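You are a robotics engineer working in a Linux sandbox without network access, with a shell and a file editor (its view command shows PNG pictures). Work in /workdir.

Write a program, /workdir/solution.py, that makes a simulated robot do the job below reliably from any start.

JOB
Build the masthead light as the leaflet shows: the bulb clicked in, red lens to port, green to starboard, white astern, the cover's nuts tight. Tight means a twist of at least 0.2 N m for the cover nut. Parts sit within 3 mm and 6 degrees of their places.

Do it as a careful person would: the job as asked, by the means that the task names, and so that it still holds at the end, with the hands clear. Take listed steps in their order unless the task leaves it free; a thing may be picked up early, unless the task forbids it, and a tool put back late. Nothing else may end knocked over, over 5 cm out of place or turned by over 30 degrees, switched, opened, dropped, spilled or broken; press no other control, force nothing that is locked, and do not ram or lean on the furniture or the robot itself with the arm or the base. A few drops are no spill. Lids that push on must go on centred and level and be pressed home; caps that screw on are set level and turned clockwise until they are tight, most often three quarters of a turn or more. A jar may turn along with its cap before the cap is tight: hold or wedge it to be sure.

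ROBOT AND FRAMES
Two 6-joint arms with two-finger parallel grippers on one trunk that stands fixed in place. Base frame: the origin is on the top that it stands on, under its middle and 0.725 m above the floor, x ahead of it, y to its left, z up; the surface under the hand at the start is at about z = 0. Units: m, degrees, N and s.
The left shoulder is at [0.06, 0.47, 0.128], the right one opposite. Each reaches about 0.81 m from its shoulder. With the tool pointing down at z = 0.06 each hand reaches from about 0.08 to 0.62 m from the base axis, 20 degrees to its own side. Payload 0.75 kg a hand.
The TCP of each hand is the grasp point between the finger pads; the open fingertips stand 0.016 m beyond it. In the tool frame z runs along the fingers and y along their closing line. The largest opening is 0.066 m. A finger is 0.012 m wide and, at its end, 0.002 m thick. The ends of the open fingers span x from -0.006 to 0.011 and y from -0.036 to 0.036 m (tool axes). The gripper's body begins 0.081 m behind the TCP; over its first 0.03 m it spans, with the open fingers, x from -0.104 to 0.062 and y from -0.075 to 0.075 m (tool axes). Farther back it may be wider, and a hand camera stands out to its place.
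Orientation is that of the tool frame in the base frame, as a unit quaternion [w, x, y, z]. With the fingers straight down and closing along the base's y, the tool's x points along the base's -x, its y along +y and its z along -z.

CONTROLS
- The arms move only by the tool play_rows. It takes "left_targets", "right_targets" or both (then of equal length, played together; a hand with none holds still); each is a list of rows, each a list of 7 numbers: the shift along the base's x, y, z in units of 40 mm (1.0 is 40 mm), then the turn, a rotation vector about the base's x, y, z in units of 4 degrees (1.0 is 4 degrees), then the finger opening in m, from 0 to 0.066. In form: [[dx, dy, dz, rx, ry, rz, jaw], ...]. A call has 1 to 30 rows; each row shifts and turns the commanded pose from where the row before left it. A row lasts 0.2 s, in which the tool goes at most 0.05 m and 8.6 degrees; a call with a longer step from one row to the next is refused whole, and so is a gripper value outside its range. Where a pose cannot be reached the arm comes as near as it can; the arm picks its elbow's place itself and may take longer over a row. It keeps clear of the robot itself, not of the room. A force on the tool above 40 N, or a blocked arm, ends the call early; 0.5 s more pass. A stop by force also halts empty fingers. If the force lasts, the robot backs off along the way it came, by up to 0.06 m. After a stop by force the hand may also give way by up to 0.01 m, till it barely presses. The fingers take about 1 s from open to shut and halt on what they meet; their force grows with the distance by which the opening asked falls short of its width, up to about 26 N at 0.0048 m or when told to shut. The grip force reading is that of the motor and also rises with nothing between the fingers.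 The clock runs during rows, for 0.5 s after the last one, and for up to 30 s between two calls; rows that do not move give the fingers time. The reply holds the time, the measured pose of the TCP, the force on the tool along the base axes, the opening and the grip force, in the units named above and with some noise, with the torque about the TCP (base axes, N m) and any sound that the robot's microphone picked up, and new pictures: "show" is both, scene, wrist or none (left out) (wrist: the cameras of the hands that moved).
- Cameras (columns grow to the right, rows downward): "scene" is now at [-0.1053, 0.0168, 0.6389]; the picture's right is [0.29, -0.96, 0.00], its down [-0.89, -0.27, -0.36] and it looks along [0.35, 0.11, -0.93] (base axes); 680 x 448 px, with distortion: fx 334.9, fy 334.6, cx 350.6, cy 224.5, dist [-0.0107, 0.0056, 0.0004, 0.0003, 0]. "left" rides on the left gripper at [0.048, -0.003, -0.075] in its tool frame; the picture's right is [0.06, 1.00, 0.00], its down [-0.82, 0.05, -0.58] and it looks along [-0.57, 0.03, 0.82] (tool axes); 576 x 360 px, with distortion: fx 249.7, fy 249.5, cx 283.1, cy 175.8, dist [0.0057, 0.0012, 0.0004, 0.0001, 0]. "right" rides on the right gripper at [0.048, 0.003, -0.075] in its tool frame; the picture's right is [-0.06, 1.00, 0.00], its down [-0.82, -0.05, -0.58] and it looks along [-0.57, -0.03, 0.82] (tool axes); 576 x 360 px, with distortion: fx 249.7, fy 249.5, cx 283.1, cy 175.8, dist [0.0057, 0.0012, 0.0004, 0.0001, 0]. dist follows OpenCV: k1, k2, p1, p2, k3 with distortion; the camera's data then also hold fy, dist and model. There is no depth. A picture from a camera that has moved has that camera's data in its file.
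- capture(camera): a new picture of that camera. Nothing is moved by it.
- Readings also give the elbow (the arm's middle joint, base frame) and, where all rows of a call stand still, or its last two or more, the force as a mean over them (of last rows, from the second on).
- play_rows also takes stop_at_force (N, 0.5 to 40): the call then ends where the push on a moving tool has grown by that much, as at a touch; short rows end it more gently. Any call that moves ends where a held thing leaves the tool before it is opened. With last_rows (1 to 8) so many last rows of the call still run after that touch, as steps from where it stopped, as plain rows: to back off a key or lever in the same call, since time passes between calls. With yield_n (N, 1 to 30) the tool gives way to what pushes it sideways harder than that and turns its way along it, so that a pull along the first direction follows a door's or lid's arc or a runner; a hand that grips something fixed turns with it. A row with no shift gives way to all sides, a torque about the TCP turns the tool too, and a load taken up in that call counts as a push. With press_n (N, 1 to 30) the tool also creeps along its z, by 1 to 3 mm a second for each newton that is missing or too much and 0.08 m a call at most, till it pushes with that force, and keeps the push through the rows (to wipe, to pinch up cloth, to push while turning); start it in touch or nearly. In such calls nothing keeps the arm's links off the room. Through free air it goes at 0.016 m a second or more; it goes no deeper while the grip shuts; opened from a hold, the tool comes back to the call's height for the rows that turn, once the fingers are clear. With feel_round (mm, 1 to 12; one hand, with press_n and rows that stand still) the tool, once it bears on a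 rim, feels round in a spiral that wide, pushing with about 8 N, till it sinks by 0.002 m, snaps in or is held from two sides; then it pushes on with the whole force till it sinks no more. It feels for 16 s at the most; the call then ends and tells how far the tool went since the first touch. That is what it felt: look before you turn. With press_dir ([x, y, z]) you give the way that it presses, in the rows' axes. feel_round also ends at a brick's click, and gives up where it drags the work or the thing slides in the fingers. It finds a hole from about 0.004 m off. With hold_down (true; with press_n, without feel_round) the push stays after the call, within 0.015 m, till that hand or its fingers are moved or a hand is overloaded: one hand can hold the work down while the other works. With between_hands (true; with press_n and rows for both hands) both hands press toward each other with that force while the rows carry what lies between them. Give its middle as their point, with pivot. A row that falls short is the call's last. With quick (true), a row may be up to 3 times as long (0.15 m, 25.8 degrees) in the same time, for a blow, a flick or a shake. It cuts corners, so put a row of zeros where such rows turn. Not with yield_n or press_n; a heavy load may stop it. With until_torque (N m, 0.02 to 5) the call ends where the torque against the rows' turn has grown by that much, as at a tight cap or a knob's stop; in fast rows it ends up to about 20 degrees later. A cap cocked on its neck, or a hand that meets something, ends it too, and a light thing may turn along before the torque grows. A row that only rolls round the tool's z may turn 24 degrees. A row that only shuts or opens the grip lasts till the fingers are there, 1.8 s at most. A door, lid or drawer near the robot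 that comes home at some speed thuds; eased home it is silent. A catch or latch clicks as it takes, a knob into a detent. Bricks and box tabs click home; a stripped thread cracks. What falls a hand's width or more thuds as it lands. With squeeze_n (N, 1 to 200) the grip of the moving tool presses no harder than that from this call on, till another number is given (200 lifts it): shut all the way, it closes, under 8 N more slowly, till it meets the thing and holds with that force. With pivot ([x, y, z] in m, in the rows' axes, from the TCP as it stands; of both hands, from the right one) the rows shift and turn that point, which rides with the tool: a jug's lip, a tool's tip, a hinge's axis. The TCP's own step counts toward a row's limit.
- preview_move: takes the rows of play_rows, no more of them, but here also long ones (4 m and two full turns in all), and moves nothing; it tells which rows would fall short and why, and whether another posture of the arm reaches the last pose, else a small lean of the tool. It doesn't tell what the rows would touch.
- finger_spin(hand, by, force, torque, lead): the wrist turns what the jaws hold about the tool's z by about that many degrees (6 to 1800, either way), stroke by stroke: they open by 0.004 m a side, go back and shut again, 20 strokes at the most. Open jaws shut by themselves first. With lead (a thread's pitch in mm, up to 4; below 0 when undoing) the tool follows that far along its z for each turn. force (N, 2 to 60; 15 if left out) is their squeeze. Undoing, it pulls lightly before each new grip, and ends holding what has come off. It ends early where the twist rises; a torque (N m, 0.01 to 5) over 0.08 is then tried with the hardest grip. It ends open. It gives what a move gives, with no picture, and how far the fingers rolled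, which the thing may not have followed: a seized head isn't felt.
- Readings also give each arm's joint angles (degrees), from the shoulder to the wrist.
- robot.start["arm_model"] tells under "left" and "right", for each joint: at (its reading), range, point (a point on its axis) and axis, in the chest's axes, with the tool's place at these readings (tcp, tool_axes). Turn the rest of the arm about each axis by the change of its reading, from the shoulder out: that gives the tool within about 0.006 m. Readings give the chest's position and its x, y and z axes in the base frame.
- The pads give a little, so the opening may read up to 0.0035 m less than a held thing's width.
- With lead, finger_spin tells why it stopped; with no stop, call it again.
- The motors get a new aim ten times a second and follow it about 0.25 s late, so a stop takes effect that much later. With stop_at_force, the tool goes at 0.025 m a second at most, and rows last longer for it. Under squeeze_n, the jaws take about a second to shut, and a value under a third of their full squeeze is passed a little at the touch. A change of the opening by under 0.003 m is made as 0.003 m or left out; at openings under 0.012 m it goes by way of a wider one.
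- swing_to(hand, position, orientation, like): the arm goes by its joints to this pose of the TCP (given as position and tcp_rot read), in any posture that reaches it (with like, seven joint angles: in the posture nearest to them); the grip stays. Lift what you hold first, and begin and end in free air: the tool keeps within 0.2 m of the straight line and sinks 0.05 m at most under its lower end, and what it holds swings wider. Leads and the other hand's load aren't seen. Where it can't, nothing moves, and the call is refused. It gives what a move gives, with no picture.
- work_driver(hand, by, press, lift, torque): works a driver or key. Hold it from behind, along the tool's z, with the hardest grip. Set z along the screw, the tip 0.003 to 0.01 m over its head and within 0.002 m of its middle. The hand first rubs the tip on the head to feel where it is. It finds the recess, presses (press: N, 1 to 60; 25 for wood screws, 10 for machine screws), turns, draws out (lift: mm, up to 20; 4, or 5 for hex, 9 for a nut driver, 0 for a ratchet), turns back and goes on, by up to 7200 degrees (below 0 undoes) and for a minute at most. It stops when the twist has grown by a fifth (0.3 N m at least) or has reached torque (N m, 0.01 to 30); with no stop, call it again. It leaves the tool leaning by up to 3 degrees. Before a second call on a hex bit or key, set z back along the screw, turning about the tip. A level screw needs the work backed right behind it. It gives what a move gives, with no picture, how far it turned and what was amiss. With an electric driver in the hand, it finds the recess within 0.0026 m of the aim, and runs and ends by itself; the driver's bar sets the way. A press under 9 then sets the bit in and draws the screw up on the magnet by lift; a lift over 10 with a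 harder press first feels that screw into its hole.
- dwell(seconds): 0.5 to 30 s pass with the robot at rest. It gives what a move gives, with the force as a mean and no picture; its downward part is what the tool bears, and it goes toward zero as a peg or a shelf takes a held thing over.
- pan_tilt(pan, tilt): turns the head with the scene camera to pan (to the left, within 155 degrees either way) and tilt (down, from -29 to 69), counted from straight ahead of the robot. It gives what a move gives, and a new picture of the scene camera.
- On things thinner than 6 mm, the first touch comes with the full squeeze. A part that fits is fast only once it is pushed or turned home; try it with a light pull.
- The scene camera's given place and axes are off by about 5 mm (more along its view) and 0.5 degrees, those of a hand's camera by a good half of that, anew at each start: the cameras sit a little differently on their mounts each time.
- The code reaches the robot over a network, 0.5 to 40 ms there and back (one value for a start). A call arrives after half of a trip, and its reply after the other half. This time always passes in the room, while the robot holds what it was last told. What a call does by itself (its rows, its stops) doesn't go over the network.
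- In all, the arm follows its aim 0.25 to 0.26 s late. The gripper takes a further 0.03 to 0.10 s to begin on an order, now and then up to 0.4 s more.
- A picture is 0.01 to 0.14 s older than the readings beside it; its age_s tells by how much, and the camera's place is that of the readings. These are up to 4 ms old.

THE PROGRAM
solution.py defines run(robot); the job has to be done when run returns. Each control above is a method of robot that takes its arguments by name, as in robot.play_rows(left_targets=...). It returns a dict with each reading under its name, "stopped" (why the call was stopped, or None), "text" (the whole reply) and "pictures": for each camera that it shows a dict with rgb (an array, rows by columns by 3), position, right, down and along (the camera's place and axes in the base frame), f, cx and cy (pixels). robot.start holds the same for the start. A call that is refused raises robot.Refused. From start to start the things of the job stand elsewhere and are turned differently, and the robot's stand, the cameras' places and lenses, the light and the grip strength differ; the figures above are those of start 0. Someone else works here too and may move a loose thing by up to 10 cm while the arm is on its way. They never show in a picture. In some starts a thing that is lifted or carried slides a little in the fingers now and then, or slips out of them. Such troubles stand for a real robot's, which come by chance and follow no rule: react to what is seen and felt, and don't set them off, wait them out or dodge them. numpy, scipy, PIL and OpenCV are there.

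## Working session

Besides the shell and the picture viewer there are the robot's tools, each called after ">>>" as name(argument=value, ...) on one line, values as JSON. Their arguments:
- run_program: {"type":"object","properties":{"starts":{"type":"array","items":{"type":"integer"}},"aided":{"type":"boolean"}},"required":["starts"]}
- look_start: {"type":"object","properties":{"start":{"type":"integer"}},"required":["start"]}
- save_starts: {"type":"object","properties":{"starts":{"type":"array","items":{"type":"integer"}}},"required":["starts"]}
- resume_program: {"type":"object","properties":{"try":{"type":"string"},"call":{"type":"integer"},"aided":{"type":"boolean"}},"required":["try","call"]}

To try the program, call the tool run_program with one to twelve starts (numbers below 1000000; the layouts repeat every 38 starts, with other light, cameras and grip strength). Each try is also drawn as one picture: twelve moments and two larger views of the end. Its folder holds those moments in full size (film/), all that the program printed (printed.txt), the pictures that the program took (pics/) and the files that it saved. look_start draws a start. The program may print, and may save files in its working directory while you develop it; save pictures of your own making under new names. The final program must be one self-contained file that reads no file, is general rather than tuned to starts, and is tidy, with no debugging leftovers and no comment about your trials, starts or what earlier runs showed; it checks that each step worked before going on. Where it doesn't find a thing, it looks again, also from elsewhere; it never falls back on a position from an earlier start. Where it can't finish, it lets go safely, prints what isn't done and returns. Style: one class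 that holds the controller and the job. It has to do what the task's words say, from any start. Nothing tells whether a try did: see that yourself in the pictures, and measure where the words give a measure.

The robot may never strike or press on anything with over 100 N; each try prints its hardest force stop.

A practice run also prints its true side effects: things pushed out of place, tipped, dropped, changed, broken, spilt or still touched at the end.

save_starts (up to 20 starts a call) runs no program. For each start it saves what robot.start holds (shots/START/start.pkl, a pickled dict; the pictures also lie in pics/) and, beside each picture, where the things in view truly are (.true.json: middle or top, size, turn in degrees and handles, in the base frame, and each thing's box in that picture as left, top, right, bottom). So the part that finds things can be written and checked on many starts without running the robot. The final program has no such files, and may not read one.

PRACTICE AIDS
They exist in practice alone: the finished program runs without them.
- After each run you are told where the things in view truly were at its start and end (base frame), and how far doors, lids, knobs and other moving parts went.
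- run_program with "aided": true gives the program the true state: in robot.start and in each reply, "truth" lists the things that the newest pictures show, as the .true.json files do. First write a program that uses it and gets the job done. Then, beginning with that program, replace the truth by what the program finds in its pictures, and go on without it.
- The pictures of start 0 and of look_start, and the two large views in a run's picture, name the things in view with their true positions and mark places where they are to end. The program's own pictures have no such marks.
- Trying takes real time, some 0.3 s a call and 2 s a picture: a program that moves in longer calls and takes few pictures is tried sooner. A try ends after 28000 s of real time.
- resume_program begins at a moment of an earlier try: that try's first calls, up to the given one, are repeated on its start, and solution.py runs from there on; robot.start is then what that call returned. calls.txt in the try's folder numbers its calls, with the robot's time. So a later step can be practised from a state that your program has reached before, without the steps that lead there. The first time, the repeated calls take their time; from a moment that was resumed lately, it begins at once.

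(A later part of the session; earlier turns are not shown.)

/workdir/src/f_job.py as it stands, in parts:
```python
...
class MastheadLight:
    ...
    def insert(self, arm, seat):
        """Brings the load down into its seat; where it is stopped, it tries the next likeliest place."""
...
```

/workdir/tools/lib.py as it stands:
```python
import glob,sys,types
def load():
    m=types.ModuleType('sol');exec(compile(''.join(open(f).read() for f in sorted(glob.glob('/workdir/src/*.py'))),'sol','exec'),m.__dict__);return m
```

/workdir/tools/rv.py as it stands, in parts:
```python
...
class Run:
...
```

```bash
cd /workdir && grep -vE " settle | lower | cal |^    " runs/032_start6/trace.txt | awk '$1>=180 && $1<=700' | cut -c1-210 | head -150
```

```text
 180   404 stock cover [(0.87, 0, [394.0, -238.0]), (0.6, 0, [-6.0, -2.0]), (0.54, 0, [358.0, -210.0]), (0.5, 0, [-12.0, -38.0])]
 180   404 stock red lens [(0.87, 0, [128.0, 82.0])]
 180   404 stock green lens [(0.87, 0, [164.0, 260.0])]
 180   404 stock bulb [(0.66, 0, [164.0, -64.0])]
 180   404 stock white lens [(0.65, 0, [272.0, 216.0])]
 180   404 stock nut [(0.92, 0, [278.0, -122.0]), (0.91, 0, [372.0, -96.0]), (0.91, 0, [254.0, -346.0]), (0.54, 0, [-4.0, -52.0]), (0.46, 0, [-34.0, -56.0])]
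 181   404 leg bulb left cost 0.01 grasp (164.0 -64.0 40.0 y100.0 t180.0) stop None
 185   415 inspect bulb score 0.61 support 0.52 (163.5 -64.8 0.0 y0.0 t0.0) T [162, -61, 22] y63.0 t0 foot 0.0
 187   421 inspect bulb score 0.56 support 0.60 (163.4 -65.0 0.0 y0.0 t0.0) T [162, -61, 22] y63.0 t0 foot 0.0
 191   431 grip 0.0196 [-0.36  0.24 -0.02  0.02 -0.11 -0.02]
 192   431 load support 0.89 0.95 [ 0.58 -1.2   0.    0.   -0.    0.  ] (163.7 -64.9 0.0 y-0.1 t0.1) T [162, -61, 22] y63.0 t0 foot 0.0
 197   437 load support 0.86 0.90 [-0.    0.    0.01  0.   -0.    0.  ] (331.4 47.9 147.9 y22.7 t0.4) T [329, 53, 170] y86.0 t0 foot 0.148
 199   438 load support 0.89 0.91 [ 0.    0.   -0.01  0.   -0.    0.  ] (331.3 45.5 122.4 y22.6 t0.1) T [329, 50, 144] y86.0 t0 foot 0.122
 201   443   entry [0. 0.] T [329, 51, 87] y86.0 t0 foot 0.065
 205   447   bears [-0.43 -0.73 10.02] want 3.0 [1.6, -2.6, 15.0] T [329, 50, 82] y86.0 t0 foot 0.06
 207   448 load support 0.92 0.96 [ 0.   -0.   -0.52  0.   -0.    0.  ] (330.0 46.4 62.2 y22.5 t0.5) T [328, 51, 84] y86.0 t1 foot 0.062
 213   454   entry [0. 0.] T [329, 51, 88] y86.0 t0 foot 0.066
 220   460   bears [-0.79 -0.79  1.15] want -6.0 [2.2, -3.2, 14.0] T [328, 50, 73] y86.0 t0 foot 0.051
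 221   461   press 8 (329.6 44.9 51.4 y22.4 t0.5) [0.8, -1.1, 12.3] 
 222   462   press 11 (329.6 45.0 51.4 y22.4 t0.8) [2.0, -2.8, 15.3] 
 223   463 HEARD snap
 223   463   press 14 (329.3 45.2 50.7 y22.3 t0.8) [3.9, -6.1, 19.1] snap
 232   472 seated support 0.55 [ 0.24 -0.39  0.    0.    0.   -0.  ] T [328, 50, 72] y86.0 t0 foot 0.05
 237   479 stock cover [(0.86, 0, [394.0, -240.0]), (0.58, 0, [576.0, -62.0])]
 237   479 stock red lens [(0.86, 0, [128.0, 82.0])]
 237   479 stock green lens [(0.8, 0, [162.0, 262.0])]
 237   479 stock white lens [(0.79, 0, [276.0, 212.0])]
 237   479 stock nut [(0.85, 0, [254.0, -344.0]), (0.77, 0, [278.0, -118.0]), (0.69, 0, [372.0, -94.0]), (0.51, 90, [480.0, -94.0])]
 238   479 leg red lens left cost 2.23 grasp (128.2 79.8 44.0 y94.0 t180.0) stop (160.0 -60.0 0.0 y90.0 t0.0)
 243   498 inspect red lens score 0.86 support 0.82 (127.9 81.3 0.0 y-174.3 t0.0) T [133, 84, 25] y-174.0 t0 foot 0.0
 246   502 inspect red lens score 0.86 support 0.83 (127.7 81.5 0.0 y-174.2 t0.0) T [133, 84, 25] y-174.0 t0 foot 0.0
 252   510 grip 0.0034 [-0.69 -0.46 -0.14  0.26 -0.67 -0.03]
 253   510 load support 0.92 0.92 [ 0.56 -1.11 -0.74  0.54  0.34 -0.43] (127.9 81.5 0.7 y-173.8 t0.7) T [133, 84, 25] y-173.0 t0 foot 0.0
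 260   522 load support 0.96 0.97 [0.   0.   0.03 0.   0.   0.  ] (162.0 -63.8 45.5 y90.0 t0.2) T [160, -67, 70] y91.0 t1 foot 0.045
 267   530   bears [ 0.11 -2.21  0.51] want -7.0 [1.0, -2.9, 11.4] T [160, -68, 25] y91.0 t1 foot 0.0
 276   544 stock cover [(0.86, 0, [396.0, -240.0]), (0.58, 0, [576.0, -62.0]), (0.45, 0, [12.0, -2.0])]
 276   544 stock red lens [(0.82, 0, [162.0, -64.0])]
 276   544 stock green lens [(0.8, 0, [162.0, 262.0])]
 276   544 stock white lens [(0.78, 0, [276.0, 212.0])]
 276   544 stock nut [(0.85, 0, [254.0, -344.0]), (0.77, 0, [278.0, -118.0]), (0.7, 0, [372.0, -94.0]), (0.5, 90, [480.0, -94.0])]
 277   544 leg red lens left cost 0.10 grasp (164.2 -64.0 44.0 y180.0 t180.0) stop None
 281   562 inspect red lens score 0.84 support 0.80 (160.0 -63.5 0.0 y90.3 t0.0) T [160, -68, 25] y91.0 t0 foot 0.0
 285   566 inspect red lens score 0.86 support 0.85 (160.4 -63.7 0.0 y90.1 t0.0) T [160, -68, 25] y91.0 t0 foot 0.0
 292   576 grip 0.0034 [ 0.01  0.19  0.47  0.15 -0.11  0.  ]
 293   576 load support 0.84 0.85 [-0.77 -0.56  0.26 -0.26 -0.81  1.21] (160.9 -63.8 -0.1 y88.9 t0.9) T [159, -68, 25] y89.0 t0 foot 0.0
 298   583 load support 0.67 0.89 [ 0.88 -0.45 -8.5   0.03  0.63  0.72] (358.5 86.0 149.6 y55.2 t1.2) T [353, 84, 167] y56.0 t1 foot 0.141
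 300   586 load support 0.91 0.91 [-0.   -0.   -0.44  0.    0.   -0.  ] (358.3 85.0 121.0 y55.7 t0.2) T [353, 84, 138] y57.0 t0 foot 0.113
 310   598   entry [0. 0.] T [349, 79, 75] y57.0 t1 foot 0.05
 313   601   bears [-0.46 -1.13  7.54] want 2.0 [2.8, -4.1, 10.6] T [349, 78, 75] y56.0 t0 foot 0.05
 315   602 load support 0.64 0.88 [-0.6   0.2  -3.19 -0.46 -1.03  1.3 ] (354.7 80.4 67.0 y54.3 t1.0) T [349, 79, 81] y56.0 t0 foot 0.055
 325   612   entry [0. 0.] T [349, 79, 76] y57.0 t1 foot 0.05
 328   615   bears [-0.06 -1.06 11.15] want 2.0 [-3.9, 3.4, 13.8] T [349, 79, 75] y57.0 t1 foot 0.05
 330   616 load support 0.84 0.87 [ 0.    0.   -1.84 -0.   -0.    0.  ] (353.9 81.2 65.3 y55.5 t0.9) T [348, 79, 77] y58.0 t1 foot 0.052
 340   626   entry [0.  0.3] T [349, 79, 75] y57.0 t0 foot 0.05
 342   628   bears [-0.28 -0.97 12.99] want 5.0 [1.3, -3.0, 15.0] T [349, 79, 75] y57.0 t1 foot 0.05
 344   629 load support 0.86 0.86 [ 0.    0.    0.74  0.   -0.   -0.  ] (354.4 80.9 67.0 y55.2 t0.6) T [349, 79, 80] y57.0 t1 foot 0.054
 354   640   entry [0.  0.9] T [349, 79, 75] y58.0 t1 foot 0.05
 356   642   bears [-0.72 -1.57 11.91] want 5.0 [-1.7, 1.6, 13.2] T [349, 79, 75] y58.0 t1 foot 0.05
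 358   643 load support 0.84 0.88 [-0.   -0.    0.85 -0.   -0.    0.  ] (353.7 81.6 66.8 y55.6 t1.1) T [348, 79, 80] y58.0 t1 foot 0.055
 368   654   entry [0.3 0.9] T [349, 80, 76] y57.0 t0 foot 0.05
 371   656   bears [-1.02 -1.46 11.  ] want 2.0 [-8.4, 11.8, 10.4] T [349, 79, 75] y57.0 t0 foot 0.05
 373   658 load support 0.85 0.87 [ 0.    0.    1.24 -0.    0.    0.  ] (352.8 82.0 61.3 y55.1 t0.6) T [348, 80, 76] y57.0 t1 foot 0.051
 383   668   entry [0.6 0.9] T [349, 79, 77] y57.0 t0 foot 0.052
 385   670   bears [-1.48 -1.65 10.05] want 5.0 [-3.0, 2.3, 9.2] T [349, 79, 75] y57.0 t0 foot 0.05
 387   671 load support 0.85 0.88 [ 0.    0.   -2.38  0.    0.   -0.  ] (353.5 82.3 65.6 y55.3 t1.0) T [348, 80, 78] y57.0 t1 foot 0.053
 397   682   entry [0.6 0.9] T [349, 79, 75] y57.0 t1 foot 0.05
 399   683   bears [-1.11 -1.76 12.34] want 5.0 [-0.5, -0.3, 13.9] T [349, 79, 75] y57.0 t0 foot 0.05
 401   684 load support 0.84 0.87 [ 0.    0.   -0.23  0.   -0.   -0.  ] (353.0 81.7 63.3 y55.3 t0.9) T [348, 80, 76] y57.0 t1 foot 0.051
 411   694   entry [0.6 0.9] T [349, 79, 75] y57.0 t0 foot 0.05
 413   696   bears [-1.1  -1.96 12.47] want 5.0 [-8.5, 11.9, 8.2] T [349, 79, 75] y57.0 t0 foot 0.05
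 415   697 load support 0.85 0.89 [ 0.   -0.    0.28  0.    0.   -0.  ] (353.6 81.2 64.4 y55.0 t0.7) T [348, 79, 77] y57.0 t1 foot 0.052
 425   708   entry [0.6 0.9] T [349, 79, 75] y57.0 t1 foot 0.05
 427   710   bears [-1.55 -1.86 12.25] want 5.0 [-6.5, 8.1, 8.9] T [349, 79, 75] y57.0 t0 foot 0.05
 429   711 load support 0.83 0.87 [-0.    0.   -0.59 -0.   -0.    0.  ] (353.1 82.0 65.8 y55.8 t1.2) T [347, 80, 78] y58.0 t0 foot 0.052
 439   721   entry [0.6 0.9] T [349, 79, 75] y57.0 t0 foot 0.05
 441   723   bears [-1.41 -1.66 12.56] want 5.0 [-4.9, 6.1, 8.4] T [349, 79, 75] y57.0 t0 foot 0.05
 443   724 load support 0.80 0.86 [ 0.    0.   -2.11 -0.    0.    0.  ] (353.1 81.4 65.5 y55.5 t0.8) T [348, 80, 75] y58.0 t0 foot 0.05
 453   735   entry [0.9 0.9] T [349, 79, 75] y56.0 t0 foot 0.05
 454   736   bears [-0.91 -1.88 14.6 ] want 8.0 [-4.1, 7.8, 9.2] T [349, 79, 75] y56.0 t1 foot 0.05
 456   736 load support 0.81 0.88 [ 0.    0.    0.77  0.   -0.    0.  ] (354.4 81.1 65.2 y55.2 t0.6) T [349, 79, 76] y57.0 t1 foot 0.05
 466   747   entry [0.6 1.2] T [349, 79, 75] y57.0 t1 foot 0.05
 467   748   bears [-1.24 -1.87 13.84] want 8.0 [4.8, -6.2, 8.8] T [349, 79, 75] y57.0 t1 foot 0.05
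 469   749 load support 0.86 0.85 [ 0.    0.    2.29  0.   -0.   -0.  ] (354.2 80.8 67.1 y55.3 t0.3) T [349, 79, 80] y57.0 t1 foot 0.055
 479   760   entry [0.6 1.2] T [349, 79, 75] y58.0 t0 foot 0.05
 481   762   bears [-1.25 -2.46 11.7 ] want 5.0 [1.3, -1.0, 16.4] T [349, 79, 75] y57.0 t0 foot 0.05
 483   763 load support 0.81 0.87 [ 0.    0.   -2.71 -0.   -0.    0.  ] (352.8 81.1 66.3 y55.4 t1.1) T [347, 79, 77] y57.0 t0 foot 0.052
 493   774   entry [0.6 1.2] T [349, 79, 75] y57.0 t1 foot 0.05
 494   774   bears [-1.09 -2.19 14.26] want 8.0 [-1.9, 3.1, 8.8] T [349, 79, 75] y57.0 t0 foot 0.05
 496   775 load support 0.80 0.87 [ 0.    0.    1.98  0.   -0.   -0.  ] (353.9 81.8 65.3 y55.5 t1.3) T [348, 80, 78] y57.0 t0 foot 0.053
 506   786   entry [0.6 1.2] T [349, 79, 75] y57.0 t1 foot 0.05
 508   788   bears [-1.32 -2.16 12.15] want 5.0 [-7.9, 10.5, 9.6] T [349, 79, 75] y57.0 t0 foot 0.05
 510   789 load support 0.82 0.87 [ 0.    0.   -1.05  0.    0.   -0.  ] (353.8 81.4 66.0 y55.5 t0.9) T [348, 80, 78] y57.0 t0 foot 0.053
 520   799   entry [0.6 1.2] T [349, 79, 75] y57.0 t1 foot 0.05
 522   801   bears [-1.17 -1.86 13.22] want 5.0 [1.0, -0.8, 16.2] T [349, 79, 75] y57.0 t0 foot 0.05
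 524   802 load support 0.85 0.84 [-0.   -0.    1.07  0.    0.    0.  ] (354.3 80.5 67.9 y55.1 t0.6) T [349, 79, 80] y57.0 t0 foot 0.055
 534   813   entry [0.6 1.2] T [349, 80, 75] y57.0 t1 foot 0.05
 536   815   bears [-1.4  -1.87 12.31] want 5.0 [-6.8, 7.9, 9.5] T [349, 79, 75] y57.0 t1 foot 0.05
 538   816 load support 0.79 0.87 [ 0.    0.   -2.22  0.    0.   -0.  ] (353.3 81.1 65.7 y55.5 t0.8) T [348, 79, 76] y57.0 t1 foot 0.051
 548   826   entry [0.6 1.2] T [349, 79, 75] y57.0 t1 foot 0.05
 550   828   bears [-1.17 -2.27 14.25] want 5.0 [0.8, -1.0, 16.0] T [349, 79, 75] y57.0 t0 foot 0.05
 552   829 load support 0.81 0.88 [ 0.   -0.    0.63  0.   -0.   -0.  ] (353.8 81.0 66.2 y55.2 t0.9) T [348, 79, 77] y57.0 t0 foot 0.052
 562   840   entry [0.6 1.2] T [349, 79, 75] y57.0 t1 foot 0.05
 563   840   bears [-1.48 -2.06 13.43] want 8.0 [4.2, -5.5, 10.6] T [349, 79, 75] y57.0 t0 foot 0.05
 565   842 load support 0.78 0.84 [ 0.    0.   -1.64 -0.    0.   -0.  ] (353.0 81.5 67.3 y55.4 t0.8) T [347, 80, 77] y57.0 t0 foot 0.052
 565   842 MISHAP the red lens has slid in the fingers []
 571   850 load support 0.76 0.88 [ 0.   -0.    2.27  0.   -0.   -0.  ] (367.9 312.3 62.1 y60.1 t0.1) T [362, 310, 74] y62.0 t1 foot 0.049
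 574   854 blocked [6.0, 6.1] [-2.85  1.83 -5.04 -0.01  0.21  0.09]
 574   854 MISHAP something is in the left hand's way []
 581   863 load support 0.67 0.87 [-0.    0.    3.01  0.    0.    0.  ] (141.4 17.9 56.4 y-0.1 t0.1) T [133, 20, 71] y2.0 t1 foot 0.046
 592   875   bears [ 0.2  -1.41 10.03] want 5.0 [-0.7, 10.5, 9.1] T [133, 20, 25] y2.0 t1 foot 0.0
 602   887 stock cover [(0.87, 0, [396.0, -240.0]), (0.58, 0, [576.0, -62.0]), (0.46, 0, [12.0, -2.0])]
 602   887 stock red lens [(0.84, 0, [142.0, 16.0])]
 602   887 stock green lens [(0.8, 0, [162.0, 262.0])]
 602   887 stock white lens [(0.78, 0, [276.0, 212.0])]
 602   887 stock nut [(0.85, 0, [254.0, -344.0]), (0.78, 0, [278.0, -118.0]), (0.7, 0, [372.0, -94.0]), (0.49, 90, [482.0, -94.0])]
 603   887 leg red lens left cost 0.05 grasp (142.0 13.8 44.0 y90.0 t180.0) stop None
 608   903 inspect red lens score 0.84 support 0.81 (141.3 17.8 0.0 y1.5 t0.0) T [132, 20, 25] y2.0 t0 foot 0.0
 611   907 inspect red lens score 0.86 support 0.80 (141.3 18.0 0.0 y1.8 t0.0) T [132, 20, 25] y2.0 t0 foot 0.0
 616   915 grip 0.0034 [ 0.51 -0.11 -0.8   0.35  0.41 -0.24]
 617   915 load support 0.86 0.87 [-0.14 -0.28  1.45 -0.49 -0.59  0.36] (142.7 17.5 -1.5 y1.5 t0.8) T [133, 20, 25] y2.0 t0 foot 0.0
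 623   923 load support 0.83 0.90 [-0.    0.    0.49 -0.   -0.   -0.  ] (356.5 87.1 144.9 y55.9 t0.3) T [350, 86, 172] y56.0 t1 foot 0.147
 626   927 load support 0.84 0.92 [ 0.    0.    0.07 -0.   -0.   -0.  ] (357.7 85.1 121.8 y55.5 t0.3) T [352, 84, 149] y56.0 t1 foot 0.124
 632   935   entry [0. 0.] T [349, 80, 88] y56.0 t0 foot 0.063
 638   941   bears [ 0.82 -0.65 -2.48] want -7.0 [2.6, -3.5, 5.9] T [350, 79, 75] y56.0 t1 foot 0.05
 639   941 load support 0.86 0.89 [ 0.    0.   -7.38  0.   -0.   -0.  ] (355.6 80.8 55.4 y55.4 t0.5) T [350, 79, 75] y56.0 t1 foot 0.05
 648   952 seated support 0.83 [ 0.69  0.03  0.    0.    0.   -1.62] T [349, 80, 75] y56.0 t0 foot 0.05
 653   959 stock cover [(0.86, 0, [394.0, -240.0]), (0.59, 0, [576.0, -62.0]), (0.45, 0, [12.0, -2.0])]
 653   959 stock green lens [(0.8, 0, [162.0, 262.0])]
 653   959 stock white lens [(0.79, 0, [276.0, 212.0])]
 653   959 stock nut [(0.85, 0, [254.0, -344.0]), (0.77, 0, [278.0, -118.0]), (0.72, 0, [372.0, -94.0]), (0.5, 90, [480.0, -94.0])]
 654   959 leg green lens left cost 0.11 grasp (163.5 260.4 44.0 y134.0 t180.0) stop None
 658   975 inspect green lens score 0.85 support 0.87 (163.6 260.8 0.0 y-134.0 t0.0) T [165, 268, 25] y-134.0 t0 foot 0.0
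 660   977 inspect green lens score 0.85 support 0.74 (163.7 261.3 0.0 y-134.2 t0.0) T [165, 268, 25] y-134.0 t0 foot 0.0
 665   985 grip 0.0034 [-0.4   0.21 -0.24 -0.02 -0.05  0.04]
 666   985 load support 0.98 0.98 [ 0.98 -1.72 -0.7   0.62  0.36 -0.  ] (163.0 261.2 0.7 y-134.2 t0.7) T [165, 268, 25] y-133.0 t0 foot 0.0
 671   994 load support 0.96 0.97 [-0.    0.    0.03  0.   -0.   -0.  ] (357.5 5.2 139.8 y-56.6 t2.8) T [351, 17, 164] y-56.0 t2 foot 0.139
 673   996 load support 0.96 0.98 [-0.    0.   -0.04 -0.   -0.   -0.  ] (355.6 5.9 120.3 y-56.9 t0.1) T [350, 17, 145] y-56.0 t1 foot 0.12
 676  1002   entry [0. 0.] T [347, 20, 86] y-56.0 t1 foot 0.061
 682  1007   bears [ 0.95 -1.24 -0.05] want -7.0 [-7.6, 14.0, 2.7] T [349, 19, 75] y-56.0 t1 foot 0.05
 683  1007 load support 0.81 0.91 [ 0.    0.   -0.19 -0.   -0.    0.  ] (353.6 9.4 50.6 y-56.7 t0.5) T [349, 19, 75] y-56.0 t1 foot 0.05
 692  1016 seated support 0.85 [ 0.58 -0.77  0.    0.    0.    0.62] T [348, 20, 75] y-56.0 t0 foot 0.05
 697  1024 stock cover [(0.87, 0, [396.0, -240.0]), (0.58, 0, [574.0, -62.0]), (0.45, 0, [12.0, -2.0])]
 697  1024 stock white lens [(0.79, 0, [276.0, 212.0])]
 697  1024 stock nut [(0.85, 0, [254.0, -344.0]), (0.78, 0, [278.0, -118.0]), (0.71, 0, [372.0, -94.0]), (0.53, 90, [482.0, -94.0])]
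 698  1024 leg white lens left cost 0.14 grasp (277.5 210.4 44.0 y134.0 t180.0) stop None
```

```bash
cd /workdir && cat tools/rv.py; cat src/c_vision.py
```

```text
"""run viewer: python tools/rv.py RUN [first last] -> view/m.png with the edge fits"""
import sys,json,pickle,time,glob,os;sys.path.insert(0,'/workdir/tools')
import lib;S=lib.load();globals().update({k:v for k,v in S.__dict__.items() if k[0]!='_'})
np.set_printoptions(precision=2,suppress=True,linewidth=200)
UNIT=np.repeat([MM,DEG],3)
class Run:
    def __init__(s,name):
        s.dir=sorted(glob.glob(f'/workdir/runs/*{name}'))[-1]
        s.__dict__.update(pickle.load(open(s.dir+'/dbg.pkl','rb')))
        files=[f for f in sorted(glob.glob(s.dir+'/pics/*.png'),key=lambda f:int(os.path.basename(f).split('_')[0])) if not os.path.basename(f).startswith('000')]
        calls=[(i+1,c) for i,e in enumerate(s.log) for c in e[2].get('pictures',{})]
        s.files={i:f for (i,c),f in zip(calls[::-1],files[::-1])}
    def rgb(s,call): return cv2.imread(s.files[call])[...,::-1].copy()
    def picture(s,d):
        p=Record(**d);p.rgb=s.rgb(d['call']);p.image=p.rgb.astype(np.float32)+12;return p
KINDS={k.name:k for k in (LIGHT,BULB,RED,GREEN,WHITE,COVER,NUT)}
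def overlay(p,kind,poses,size=330,label='',gamma=0.6):
    pts=project(p,apply(poses[-1],np.vstack([s.reshape(-1,3) for s in kind.solids])))
    c=(pts.min(0)+pts.max(0))/2;w=min(max(np.ptp(pts,axis=0).max()*1.4,50),400);k=size/w
    M=np.array([[k,0,size/2-k*c[0]],[0,k,size/2-k*c[1]]])
    im=cv2.warpAffine((255*(p.rgb/255)**gamma).astype(np.uint8),M,(size,size),flags=cv2.INTER_CUBIC)
    for T,col in zip(poses[::-1],[(255,0,255),(0,255,255)]):
        for q in [apply(T,outline(kind,apply(inv(T),p.pose[:3,3]))[:,0])]:
            for u,ok in zip(project(p,q)*k+M[:,2],in_sight(p,q)):
                if ok: cv2.circle(im,tuple(int(v) for v in np.round(u*16)),14 if col[0] else 6,col,-1,cv2.LINE_AA,4)
    cv2.putText(im,label,(3,13),0,.42,(0,0,0),3);cv2.putText(im,label,(3,13),0,.42,(255,255,0),1)
    return im
def sheet(ims,cols=4,out='/workdir/view/m.png'):
    ims=ims+[np.zeros_like(ims[0])]*(-len(ims)%cols)
    cv2.imwrite(out,np.vstack([np.hstack(ims[i:i+cols]) for i in range(0,len(ims),cols)])[...,::-1])
if __name__=='__main__':
    r=Run(sys.argv[1]);a,b=(int(v) for v in (sys.argv[2:4] or (0,9999)))
    ims=[overlay(r.picture(f['pictures'][-1]),KINDS[f['kind']],[f['where'],f['result'][0]],label='%d %s %.2f'%(f['call'],f['kind'],f['result'][1])) for f in r.fits if a<=f['call']<=b and (len(sys.argv)<5 or sys.argv[4] in f['kind'])]
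    sheet(ims[:16])

# -------------------------------------------------------------------- vision
# A plan is a picture redrawn on a grid in the table's plane.

CELL = 0.002
CORNER = np.array([-0.06, -0.56])
GRID = np.dstack(np.meshgrid(CORNER[0] + CELL * np.arange(400),
                             CORNER[1] + CELL * np.arange(610), 0.0))
FINGER = np.r_[prism(rectangle(-2.5, 9.5, -0.3, 3.5), 17, 17)[0], prism(rectangle(-30, 26, 3, 36), -60, -60)[0]]


def project(picture, points):
    local = apply(inv(picture.pose), points)
    x, y = (local[..., i] / np.maximum(local[..., 2], 1e-3) for i in (0, 1))
    k1, k2, p1, p2 = picture.distortion[:4]
    square = np.minimum(x * x + y * y, 4)
    gain = 1 + k1 * square + k2 * square ** 2 + 2 * p1 * y + 2 * p2 * x
    bent = np.stack([x * gain + p2 * square, y * gain + p1 * square], -1)
    return bent * picture.focal + picture.centre


def sample(image, pixels):
    return cv2.remap(image, pixels.astype(np.float32), None, cv2.INTER_LINEAR,
                     borderMode=cv2.BORDER_REPLICATE)


def behind(corners, eye, points):
    """Which points a convex solid hides from an eye; those on its near side aren't hidden."""
    faces = np.unique(ConvexHull(corners.reshape(-1, 3)).equations.round(6), axis=0)
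    start, end = (place @ faces[:, :3].T + faces[:, 3] + 0.3 * MM for place in (eye, points))
    share = start / np.where(start == end, 1e-9, start - end)
    enters = np.where(start >= end, share, 0).max(1)
    return enters < np.where(start < end, share, 1).min(1, initial=1)


def in_sight(picture, points):
    """Which points lie inside the picture and not behind a finger."""
    pixels = project(picture, points)
    seen = np.all((pixels > 3) & (pixels < np.array(picture.image.shape[1::-1]) - 4), -1)
    for side in (-1, 1) if picture.arm else ():
        seen[seen] = ~behind((FINGER + (0, picture.width / 2, 0)) * (1, side, 1), picture.arm.camera[:3, 3],
                             apply(picture.arm.camera @ inv(picture.pose), points[seen]))
    return seen


def to_cells(points):
    return (points[..., :2] - CORNER) / CELL


def cast(picture, points):
    """Where the camera sees points against the table."""
    eye = picture.pose[:3, 3]
    return eye + (points - eye) * eye[2] / np.maximum(eye[2] - points[..., 2:], 0.01)


def draw(solids, size=GRID.shape[:2]):
    """Mask of convex solids whose corners are given in cells."""
    mask = np.zeros(size, np.uint8)
    for corners in solids:
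        cv2.fillConvexPoly(mask, cv2.convexHull(np.round(corners.reshape(-1, 2) * 16).astype(np.int32)), 1, shift=4)
    return mask


def silhouette(picture, part):
    return draw([to_cells(cast(picture, apply(part.pose, solid))) for solid in part.kind.solids]) > 0


def distance_to(mask):
    return cv2.distanceTransform((~mask).view(np.uint8), cv2.DIST_L2, 5) * CELL


def thick_parts(mask, radius):
    """What is left of a mask where a disc fits into it."""
    return distance_to(distance_to(~mask) > radius) <= radius


def disc(radius):
    return cv2.getStructuringElement(cv2.MORPH_ELLIPSE, (2 * round(radius / CELL) + 1,) * 2)


def blur(image, sigma):
    return cv2.GaussianBlur(image.astype(np.float32), (0, 0), sigma)


def make_plan(picture):
    """Colour maps of a picture, relative to the table's own colour."""
    seen = in_sight(picture, GRID)
    red, green, blue = cv2.split(sample(np.log(blur(picture.image, 0.5)), project(picture, GRID)))
    level = (red + green + blue) / 3
    table = seen & (blue - red >= np.percentile((blue - red)[seen], 60))
    warm, lime = (tone - np.median(tone[table]) for tone in (red - blue, green - (red + blue) / 2))
    level -= np.median(level[table])
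    foreign = ramp(warm + 0.2 * np.maximum(level - blur(level, 10) - 0.1, 0), 0.10, 0.21)
    plain = foreign * ramp(warm, 0.75, 0.6)
    maps = {"warm": warm, "plain": plain, "grey": plain * ramp(warm, 0.4, 0.3),
            "bright": level / 0.8, "dark": -level / 0.3, "shiny": ramp(abs(level - blur(level, 2)), 0.015, 0.05),
            "white": plain * ramp(level, 0.05, 0.35), "yellow": 4 * plain * ramp(warm, 0.30, 0.50) * (lime > 0),
            "red": ramp(red - green, 0.25, 0.55), "green": ramp(lime, 0.10, 0.30) * (green > red)}
    return Record(picture=picture, seen=seen, maps=maps, covered=blur(foreign + maps["green"], 1) > 0.7)


def match(plan, kind, rest, near, reach):
    """Best score and pose of a part, turned as given, within reach of a point."""
    where = shift(*near) @ rest
    steps = round(reach / CELL)
    score = 1.0
    for colour, solids in kind.cues if upright(rest) else kind.fallen:
        rims = [to_cells(cast(plan.picture, apply(where, solid))) for solid in solids]
        low = np.floor(np.hstack(rims).min((0, 1))) - 4
        size = (np.ceil(np.hstack(rims).max((0, 1))) - low + 5).astype(int)
        fine = draw([(rim - low) * 3 + 1 for rim in rims], size[::-1] * 3).astype(np.float32)
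        inside = cv2.resize(fine, size, interpolation=cv2.INTER_AREA)
        outside = cv2.dilate(inside, disc(0.006)) - inside
        window = [cv2.getRectSubPix(image, size + 2 * steps, low + (size - 1) / 2)
                  for image in (plan.maps[colour], plan.seen.view(np.uint8))]
        values, seen = window[0], window[1].astype(np.float32)
        means, shares = [], []
        for mask in (inside, outside):
            shares.append(cv2.matchTemplate(seen, mask / mask.sum(), cv2.TM_CCORR))
            means.append(cv2.matchTemplate(values * seen, mask / mask.sum(), cv2.TM_CCORR)
                         / np.maximum(shares[-1], 1e-3))
        score *= np.tanh(1.5 * np.maximum(means[0] - means[1], 0.03)) * ramp(np.minimum(*shares), 0.15, 0.7)
    row, column = np.unravel_index(score.argmax(), score.shape)
    return (score.max() ** (1 / len(kind.cues)),
            shift((column - steps) * CELL, (row - steps) * CELL) @ where)


def resting(kind, where, score):
    """A part that rests on the table in a pose."""
    rest = min(kind.rests, key=lambda rest: abs(tilt(rest) - tilt(where)))
    spot = (where @ inv(rest))[:2, 3]
    return Record(kind=kind, pose=where, rest=rest, spot=spot, first_seen=spot, score=score)


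def sightings(plan, kind, near, reach):
    """The best sighting of a part near a point in each of its resting poses, best first."""
    found = []
    for rest in kind.rests:
        symmetric = kind.round and not on_its_side(rest)
        spot, span, yaws = near, reach, around(1 if symmetric else 18)
        for spread in (10, 6, 2):
            tries = [(*match(plan, kind, about_z(yaw) @ rest, spot, span), yaw) for yaw in yaws]
            score, where, yaw = max(tries, key=lambda entry: entry[0])
            spot, span = (where @ inv(rest))[:2, 3], 0.01
            yaws = [yaw] if symmetric else yaw + np.arange(-2, 3) * spread * DEG
            if score < 0.25:
                break
        found.append(resting(kind, where, score if upright(rest) else score - 0.03))
    return sorted(found, key=lambda part: -part.score)


def detect(plan, kind, least):
    """Sightings of a kind of part anywhere in a plan, best first."""
    colour = plan.maps[kind.cues[0][0]] * plan.seen
    sigma = 0.45 * kind.radius / CELL
    blobs = blur(colour, sigma) - blur(colour, 2 * sigma)
    peaks = (blobs == ndimage.maximum_filter(blobs, round(1.5 * kind.radius / CELL))) & (blobs > max(0.02, 0.15 * blobs.max()))
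    seeds = GRID[peaks][np.argsort(-blobs[peaks])][:40]
    found = []
    for part in sorted((sightings(plan, kind, seed[:2], 0.02 + kind.radius / 2)[0] for seed in seeds),
                       key=lambda part: -part.score):
        if part.score > least and all(norm(part.spot - other.spot) > 0.02 for other in found):
            found.append(part)
    return found


def edge_points(edges):
    """Points every 2 mm along edges, each paired with its edge's direction."""
    along = edges[:, 1] - edges[:, 0]
    counts = np.ceil(norm(along, axis=1) / (2 * MM)).astype(int)
    shares = np.concatenate([(np.arange(count) + 0.5) / count for count in counts])
    along = np.repeat(along, counts, 0)
    return np.stack([np.repeat(edges[:, 0], counts, 0) + shares[:, None] * along,
                     along / norm(along, axis=1, keepdims=True)], 1)


def outline(kind, eye):
    """The edge points of a part that an eye sees, all in the part's own frame."""
    edges = [np.stack([corners, np.roll(corners, -1, 0)], 1) for corners in kind.rims]
    for low, high in kind.walls:
        facing = np.sum(np.cross(np.roll(low, -1, 0) - low, UP) * (eye - low), 1) > 0
        edges.append(np.stack([low, high], 1)[facing != np.roll(facing, 1)])
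    points = edge_points(np.vstack(edges))
    for solid in kind.solids:
        points = points[~behind(solid, eye, points[:, 0])]
    return points


def edge_gaps(picture, edges, tint, where, pivot, span):
    """For edge points: pixels to the nearest edge in the picture, its strength, the
    point's weight, and how the pixels change when the pose is nudged about a pivot."""
    edges = edges[in_sight(picture, apply(where, edges[:, 0]))]
    if not len(edges):
        return np.zeros(0), np.zeros(0), np.zeros(0), np.zeros((0, 6))
    points = apply(where, edges[:, 0])
    pixels = project(picture, points)
    tangents = project(picture, apply(where, edges[:, 0] + MM * edges[:, 1])) - pixels
    lengths = norm(tangents, axis=1)
    tangents /= lengths[:, None] + 1e-12
    normals = tangents[:, ::-1] * (1, -1)
    slopes = np.array([np.sum((project(picture, apply(pivot @ nudge(step) @ inv(pivot), points)) - pixels) * normals, 1)
                       for step in 1e-5 * np.eye(6)]).T / 1e-5
    steps = np.arange(-round(4 * span) - 4, round(4 * span) + 5) / 2
    across = pixels[:, None] + steps[:, None] * normals[:, None]
    profile = sum(sample(picture.image, across + side * tangents[:, None]) for side in (-1, 0, 1)) / 3
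    steepness = 2 * norm(ndimage.gaussian_filter1d(profile @ np.transpose(tint), 1.2, axis=1, order=1), axis=2)
    before, middle, after = steepness[:, :-2], steepness[:, 1:-1], steepness[:, 2:]
    contrast = middle / profile[:, 1:-1].mean(2)
    merit = (middle >= np.maximum(before, after)) * np.tanh(contrast / 0.3) * np.exp(-0.5 * (steps[1:-1] / span) ** 2)
    best = np.arange(len(points)), merit.argmax(1)
    fraction = (before - after)[best] / np.minimum((before - 2 * middle + after)[best], -1e-6) / 4
    return steps[1:-1][best[1]] + fraction, ramp(contrast[best], 0.02, 0.08), np.minimum(lengths, 1), slopes


def fit(pictures, edges_from, tint, where, pivot, motions, span, start=None):
    """Nudges a pose about a pivot till its edges lie on those in the pictures.

    edges_from gives the edge points that an eye sees, motions the likely nudges, span
    the likely gaps in pixels, start how much of each motion to begin with. Returns the
    pose, the share of the edges that were found, and how much of each motion it took.
    """
    amounts = np.zeros(len(motions)) if start is None else start
    for reach in np.r_[np.geomspace(span, 1.2, 6), 1.2]:
        now = pivot @ nudge(amounts @ motions) @ inv(pivot) @ where
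        found = [edge_gaps(picture, edges_from(apply(inv(now), picture.pose[:3, 3])), tint, now, pivot, reach)
                 for picture in pictures]
        gaps, strength, lengths, slopes = (np.concatenate(column) for column in zip(*found))
        slopes = slopes @ motions.T
        for _ in range(4):
            weighted = slopes.T * lengths * strength / (1 + (gaps / (0.6 * reach)) ** 2) ** 2 / (0.6 * reach) ** 2
            step = np.linalg.solve(weighted @ slopes + np.eye(len(motions)), weighted @ gaps - amounts)
            amounts, gaps = amounts + step, gaps - slopes @ step
    support = np.sum(lengths * strength * ramp(abs(gaps), 1.4, 0.6)) / max(lengths.sum(), 20)
    return pivot @ nudge(amounts @ motions) @ inv(pivot) @ where, support, amounts


def measure(pictures, kind, where, pivot, doubt, span=4):
    """Fits a part from several first guesses; returns the best pose and its support.

    doubt is the likely error in the pivot's axes; the part may also have turned about its axis.
    """
    axis = inv(pivot) @ where @ shift(kind.axis)
    spin = np.r_[np.cross(axis[:3, 3], axis[:3, 2]), axis[:3, 2]] * 4 * DEG * (doubt[0] > 0 and not kind.round)
    motions = np.array([motion for motion in (*np.diag(doubt), spin) if motion.any()])
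    large = np.any(abs(motions) > doubts(1, 1.5), 1)
    starts = [None] + [size * step for step in np.eye(len(motions))[large] for size in (-2.6, -1.3, 1.3, 2.6)]
    fits = [fit(pictures, lambda eye: outline(kind, eye), kind.tint, where, pivot, motions, span, start)
            for start in starts]
    best = max(fits, key=lambda result: result[1] - 0.012 * norm(result[2]))[:2]
    if 'D' in globals(): show(pictures, kind, where, best, pivot, doubt, span)  #DBG
    return best


def recognise(picture, part):
    """Measures a part in a close picture, however it rests on the table; returns it and its support."""
    kind, fits = part.kind, []
    guesses = [guess for guess in sightings(make_plan(picture), kind, part.spot, 0.025) if guess.score > 0.25]
    for guess in sorted(guesses + [resting(kind, part.pose, 0.3)], key=lambda guess: on_its_side(guess.pose)):
        lying, pivot = on_its_side(guess.pose), shift(*guess.spot)
        for yaw in around(10 if lying else 1):
            if not (lying and any(support > 0.7 and not on_its_side(where) for where, support, _ in fits)):
                fits.append((*measure([picture], kind, pivot @ about_z(yaw) @ inv(pivot) @ guess.pose, pivot,
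                                      doubts((3, 3, 0), (0, 0, 7 * lying))), guess.score))
    where, support, score = max(fits, key=lambda entry: entry[1] + 0.2 * entry[2])
    return resting(kind, where, score), support
```

```bash
cd /workdir && python tools/rv.py 032_start6 293 316 && cp runs/032_start6/pics/$(python - <<'E'
import sys;sys.path.insert(0,'tools')
from rv import *
r=Run('032_start6');print(os.path.basename(r.files[298]))
E
) view/a.png
```

```text
(no output)
```

View /workdir/view/m.png

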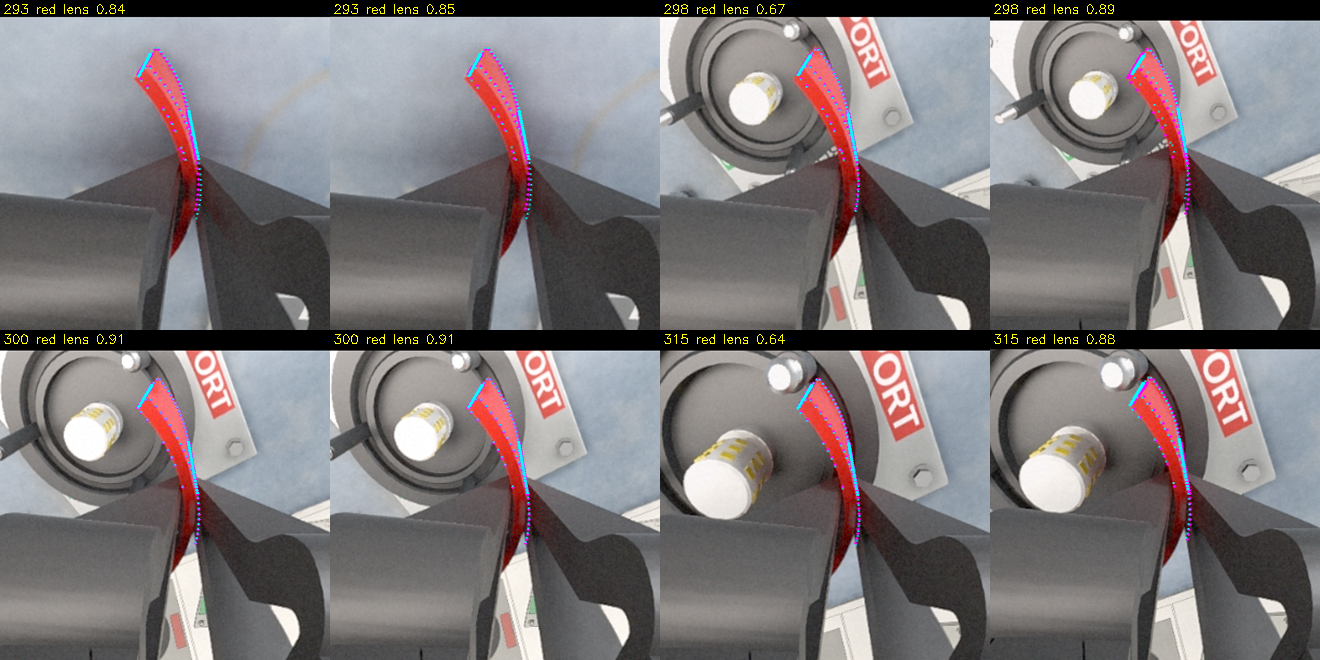

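```bash
cd /workdir && cat tools/slides.py; cat tools/lib.py; ls runs | wc -l; du -sh runs; ls runs | tail -60 | tr '\n' ' '; for d in runs/02[5-8]* runs/032*; do grep "load support" $d/trace.txt | awk -v d=$(basename $d) '{ match($0,/\(([^)]*)\)/,a); split(a[1],b," "); z=b[3]; f=$NF*1000; e=z-f; if (e>2.5||e<-2.5) print d, $1, $5, $6, e}' ; done 2>&1 | head -80
```

```text
"""slides.py runs...: true changes of a held part relative to the tool"""
import sys;sys.path.insert(0,'/workdir/tools')
from rv import *
from jm import told
def held(r):
    for a in r.arms:
        a=Record(**a);name=None
        for i,(n,kw,x) in enumerate(r.log):
            if n!='play_rows' or a.side+'_targets' not in kw: continue
            if kw[a.side+'_targets'][-1][6]>0: name=None;continue
            T=true_pose(a,backward(a,told(x,a.side)))
            c=[t for t in x['truth'] if t['name']==name or name is None]
            if not c: continue
            t=min(c,key=lambda t:norm(t['centre']-apply(T,np.array([0,0,.015]))))
            yield a,i+1,name is None,t,T,x
            name=t['name']
if __name__=='__main__':
  for nm in sys.argv[1:]:
    for a,call,first,t,T,x in held(Run(nm)):
        v=np.r_[(t['centre']-T[:3,3])/MM,t['tilt']]
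        if not first and (abs(v[2]-last[2])>1.8 or abs(v[3]-last[3])>2 or norm((v-last)[:2])>2 and norm(T[:2,3]-L[:2,3])<.03): print(nm,call,t['name'],'change',v-last,'tool z %.0f->%.0f moved %.0f lean %.0f'%(L[2,3]/MM,T[2,3]/MM,norm(T[:3,3]-L[:3,3])/MM,180-tilt(T)/DEG),x[a.side+'_grip_width'],(x['stopped'] or '')[:60])
        last,L=v,T
import glob,sys,types
def load():
    m=types.ModuleType('sol');exec(compile(''.join(open(f).read() for f in sorted(glob.glob('/workdir/src/*.py'))),'sol','exec'),m.__dict__);return m
88
2.8G	runs
019_start1 019_start10 019_start11 019_start12 019_start13 019_start15 019_start16 019_start4 020_start4 021_start4 022_start4 023_start4 024_start4 025_start17 025_start28 025_start34 025_start36 025_start37 025_start6 025_start7 025_start9 026_start7 027_start1 027_start10 027_start17 027_start28 027_start34 027_start36 027_start37 027_start7 028_start12 028_start14 028_start18 028_start19 028_start20 028_start21 028_start22 028_start37 028_start6 028_start7 028_start8 028_start9 029_start23 029_start24 029_start25 029_start26 029_start27 029_start29 029_start30 029_start31 030_start30 031_start30 032_start12 032_start20 032_start22 032_start23 032_start24 032_start34 032_start6 032_start7 025_start17 116 0.75 0.84 -3.8
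025_start17 118 0.74 0.85 -4.8
025_start17 129 0.68 0.85 -3.3
025_start17 196 0.84 0.83 3.2
025_start17 201 0.79 0.85 3
025_start17 203 0.87 0.88 3
025_start17 215 0.78 0.81 3
025_start36 66 0.66 0.80 12.4
025_start36 73 0.56 0.90 12
025_start36 103 0.64 0.82 12.7
025_start36 218 0.82 0.82 4.5
025_start36 220 0.82 0.82 2.7
025_start36 344 0.94 0.97 3.5
025_start36 373 0.94 0.94 2.6
025_start36 378 0.92 0.94 2.7
025_start36 418 0.87 0.90 2.6
025_start36 550 0.63 0.87 3.2
025_start37 132 0.74 0.81 3.7
025_start37 139 0.63 0.79 4.6
025_start6 289 0.79 0.82 6.7
025_start9 62 0.75 0.89 14.3
grep: runs/026_start7/trace.txt: No such file or directory
027_start17 148 0.64 0.64 3.4
027_start17 153 0.61 0.70 3.3
027_start17 159 0.58 0.73 3.2
027_start17 220 0.77 0.85 -4.9
027_start17 222 0.76 0.86 -5.2
027_start17 231 0.66 0.84 -3.1
027_start34 212 0.53 0.81 -4
027_start34 214 0.90 0.89 -3.6
027_start34 224 0.85 0.89 -4
027_start34 249 0.91 0.91 -2.7
027_start34 256 0.86 0.86 -3
027_start34 273 0.64 0.88 -7.4
027_start34 791 0.51 0.55 2.6
027_start36 66 0.69 0.84 12.3
027_start36 73 0.82 0.89 15.1
027_start36 105 0.59 0.86 15.6
027_start36 242 0.82 0.81 4.8
027_start36 247 0.82 0.80 2.7
027_start36 384 0.94 0.94 2.8
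027_start36 390 0.98 0.98 3
027_start36 418 0.97 0.98 2.9
027_start36 423 0.93 0.93 3.1
027_start36 426 0.93 0.97 2.7
027_start36 470 0.55 0.87 3
027_start36 476 0.86 0.88 2.7
027_start36 512 0.65 0.88 3.6
027_start36 657 0.62 0.86 3.8
027_start36 659 0.86 0.88 3.7
027_start36 811 0.59 0.88 5.4
027_start36 817 0.88 0.93 3.5
027_start37 81 0.69 0.81 11.9
027_start37 219 0.78 0.77 2.6
027_start37 316 0.39 0.64 6.5
027_start37 318 0.72 0.70 5.7
027_start37 327 0.72 0.78 5.6
027_start37 336 0.68 0.75 5.9
027_start37 348 0.72 0.75 4.7
027_start37 365 0.74 0.76 5.1
027_start37 418 0.76 0.90 3
027_start37 440 0.51 0.89 3
027_start37 716 0.78 0.85 3.2
027_start7 126 0.83 0.86 3.1
027_start7 132 0.76 0.82 4.7
027_start7 178 0.72 0.83 -2.7
028_start14 369 0.89 0.89 2.6
028_start14 571 0.82 0.82 2.6
028_start18 223 0.49 0.74 -8.2
028_start18 229 0.77 0.82 -9.5
028_start18 265 0.59 0.75 4.8
028_start18 276 0.58 0.78 -8.7
028_start19 156 0.77 0.81 -3.1
028_start19 158 0.77 0.80 -3.6
028_start19 171 0.75 0.78 2.7
028_start19 205 0.64 0.72 2.7
028_start19 208 0.68 0.83 3.2
028_start19 224 0.64 0.81 2.7
028_start19 252 0.66 0.74 2.8
028_start19 257 0.71 0.85 3.4
```

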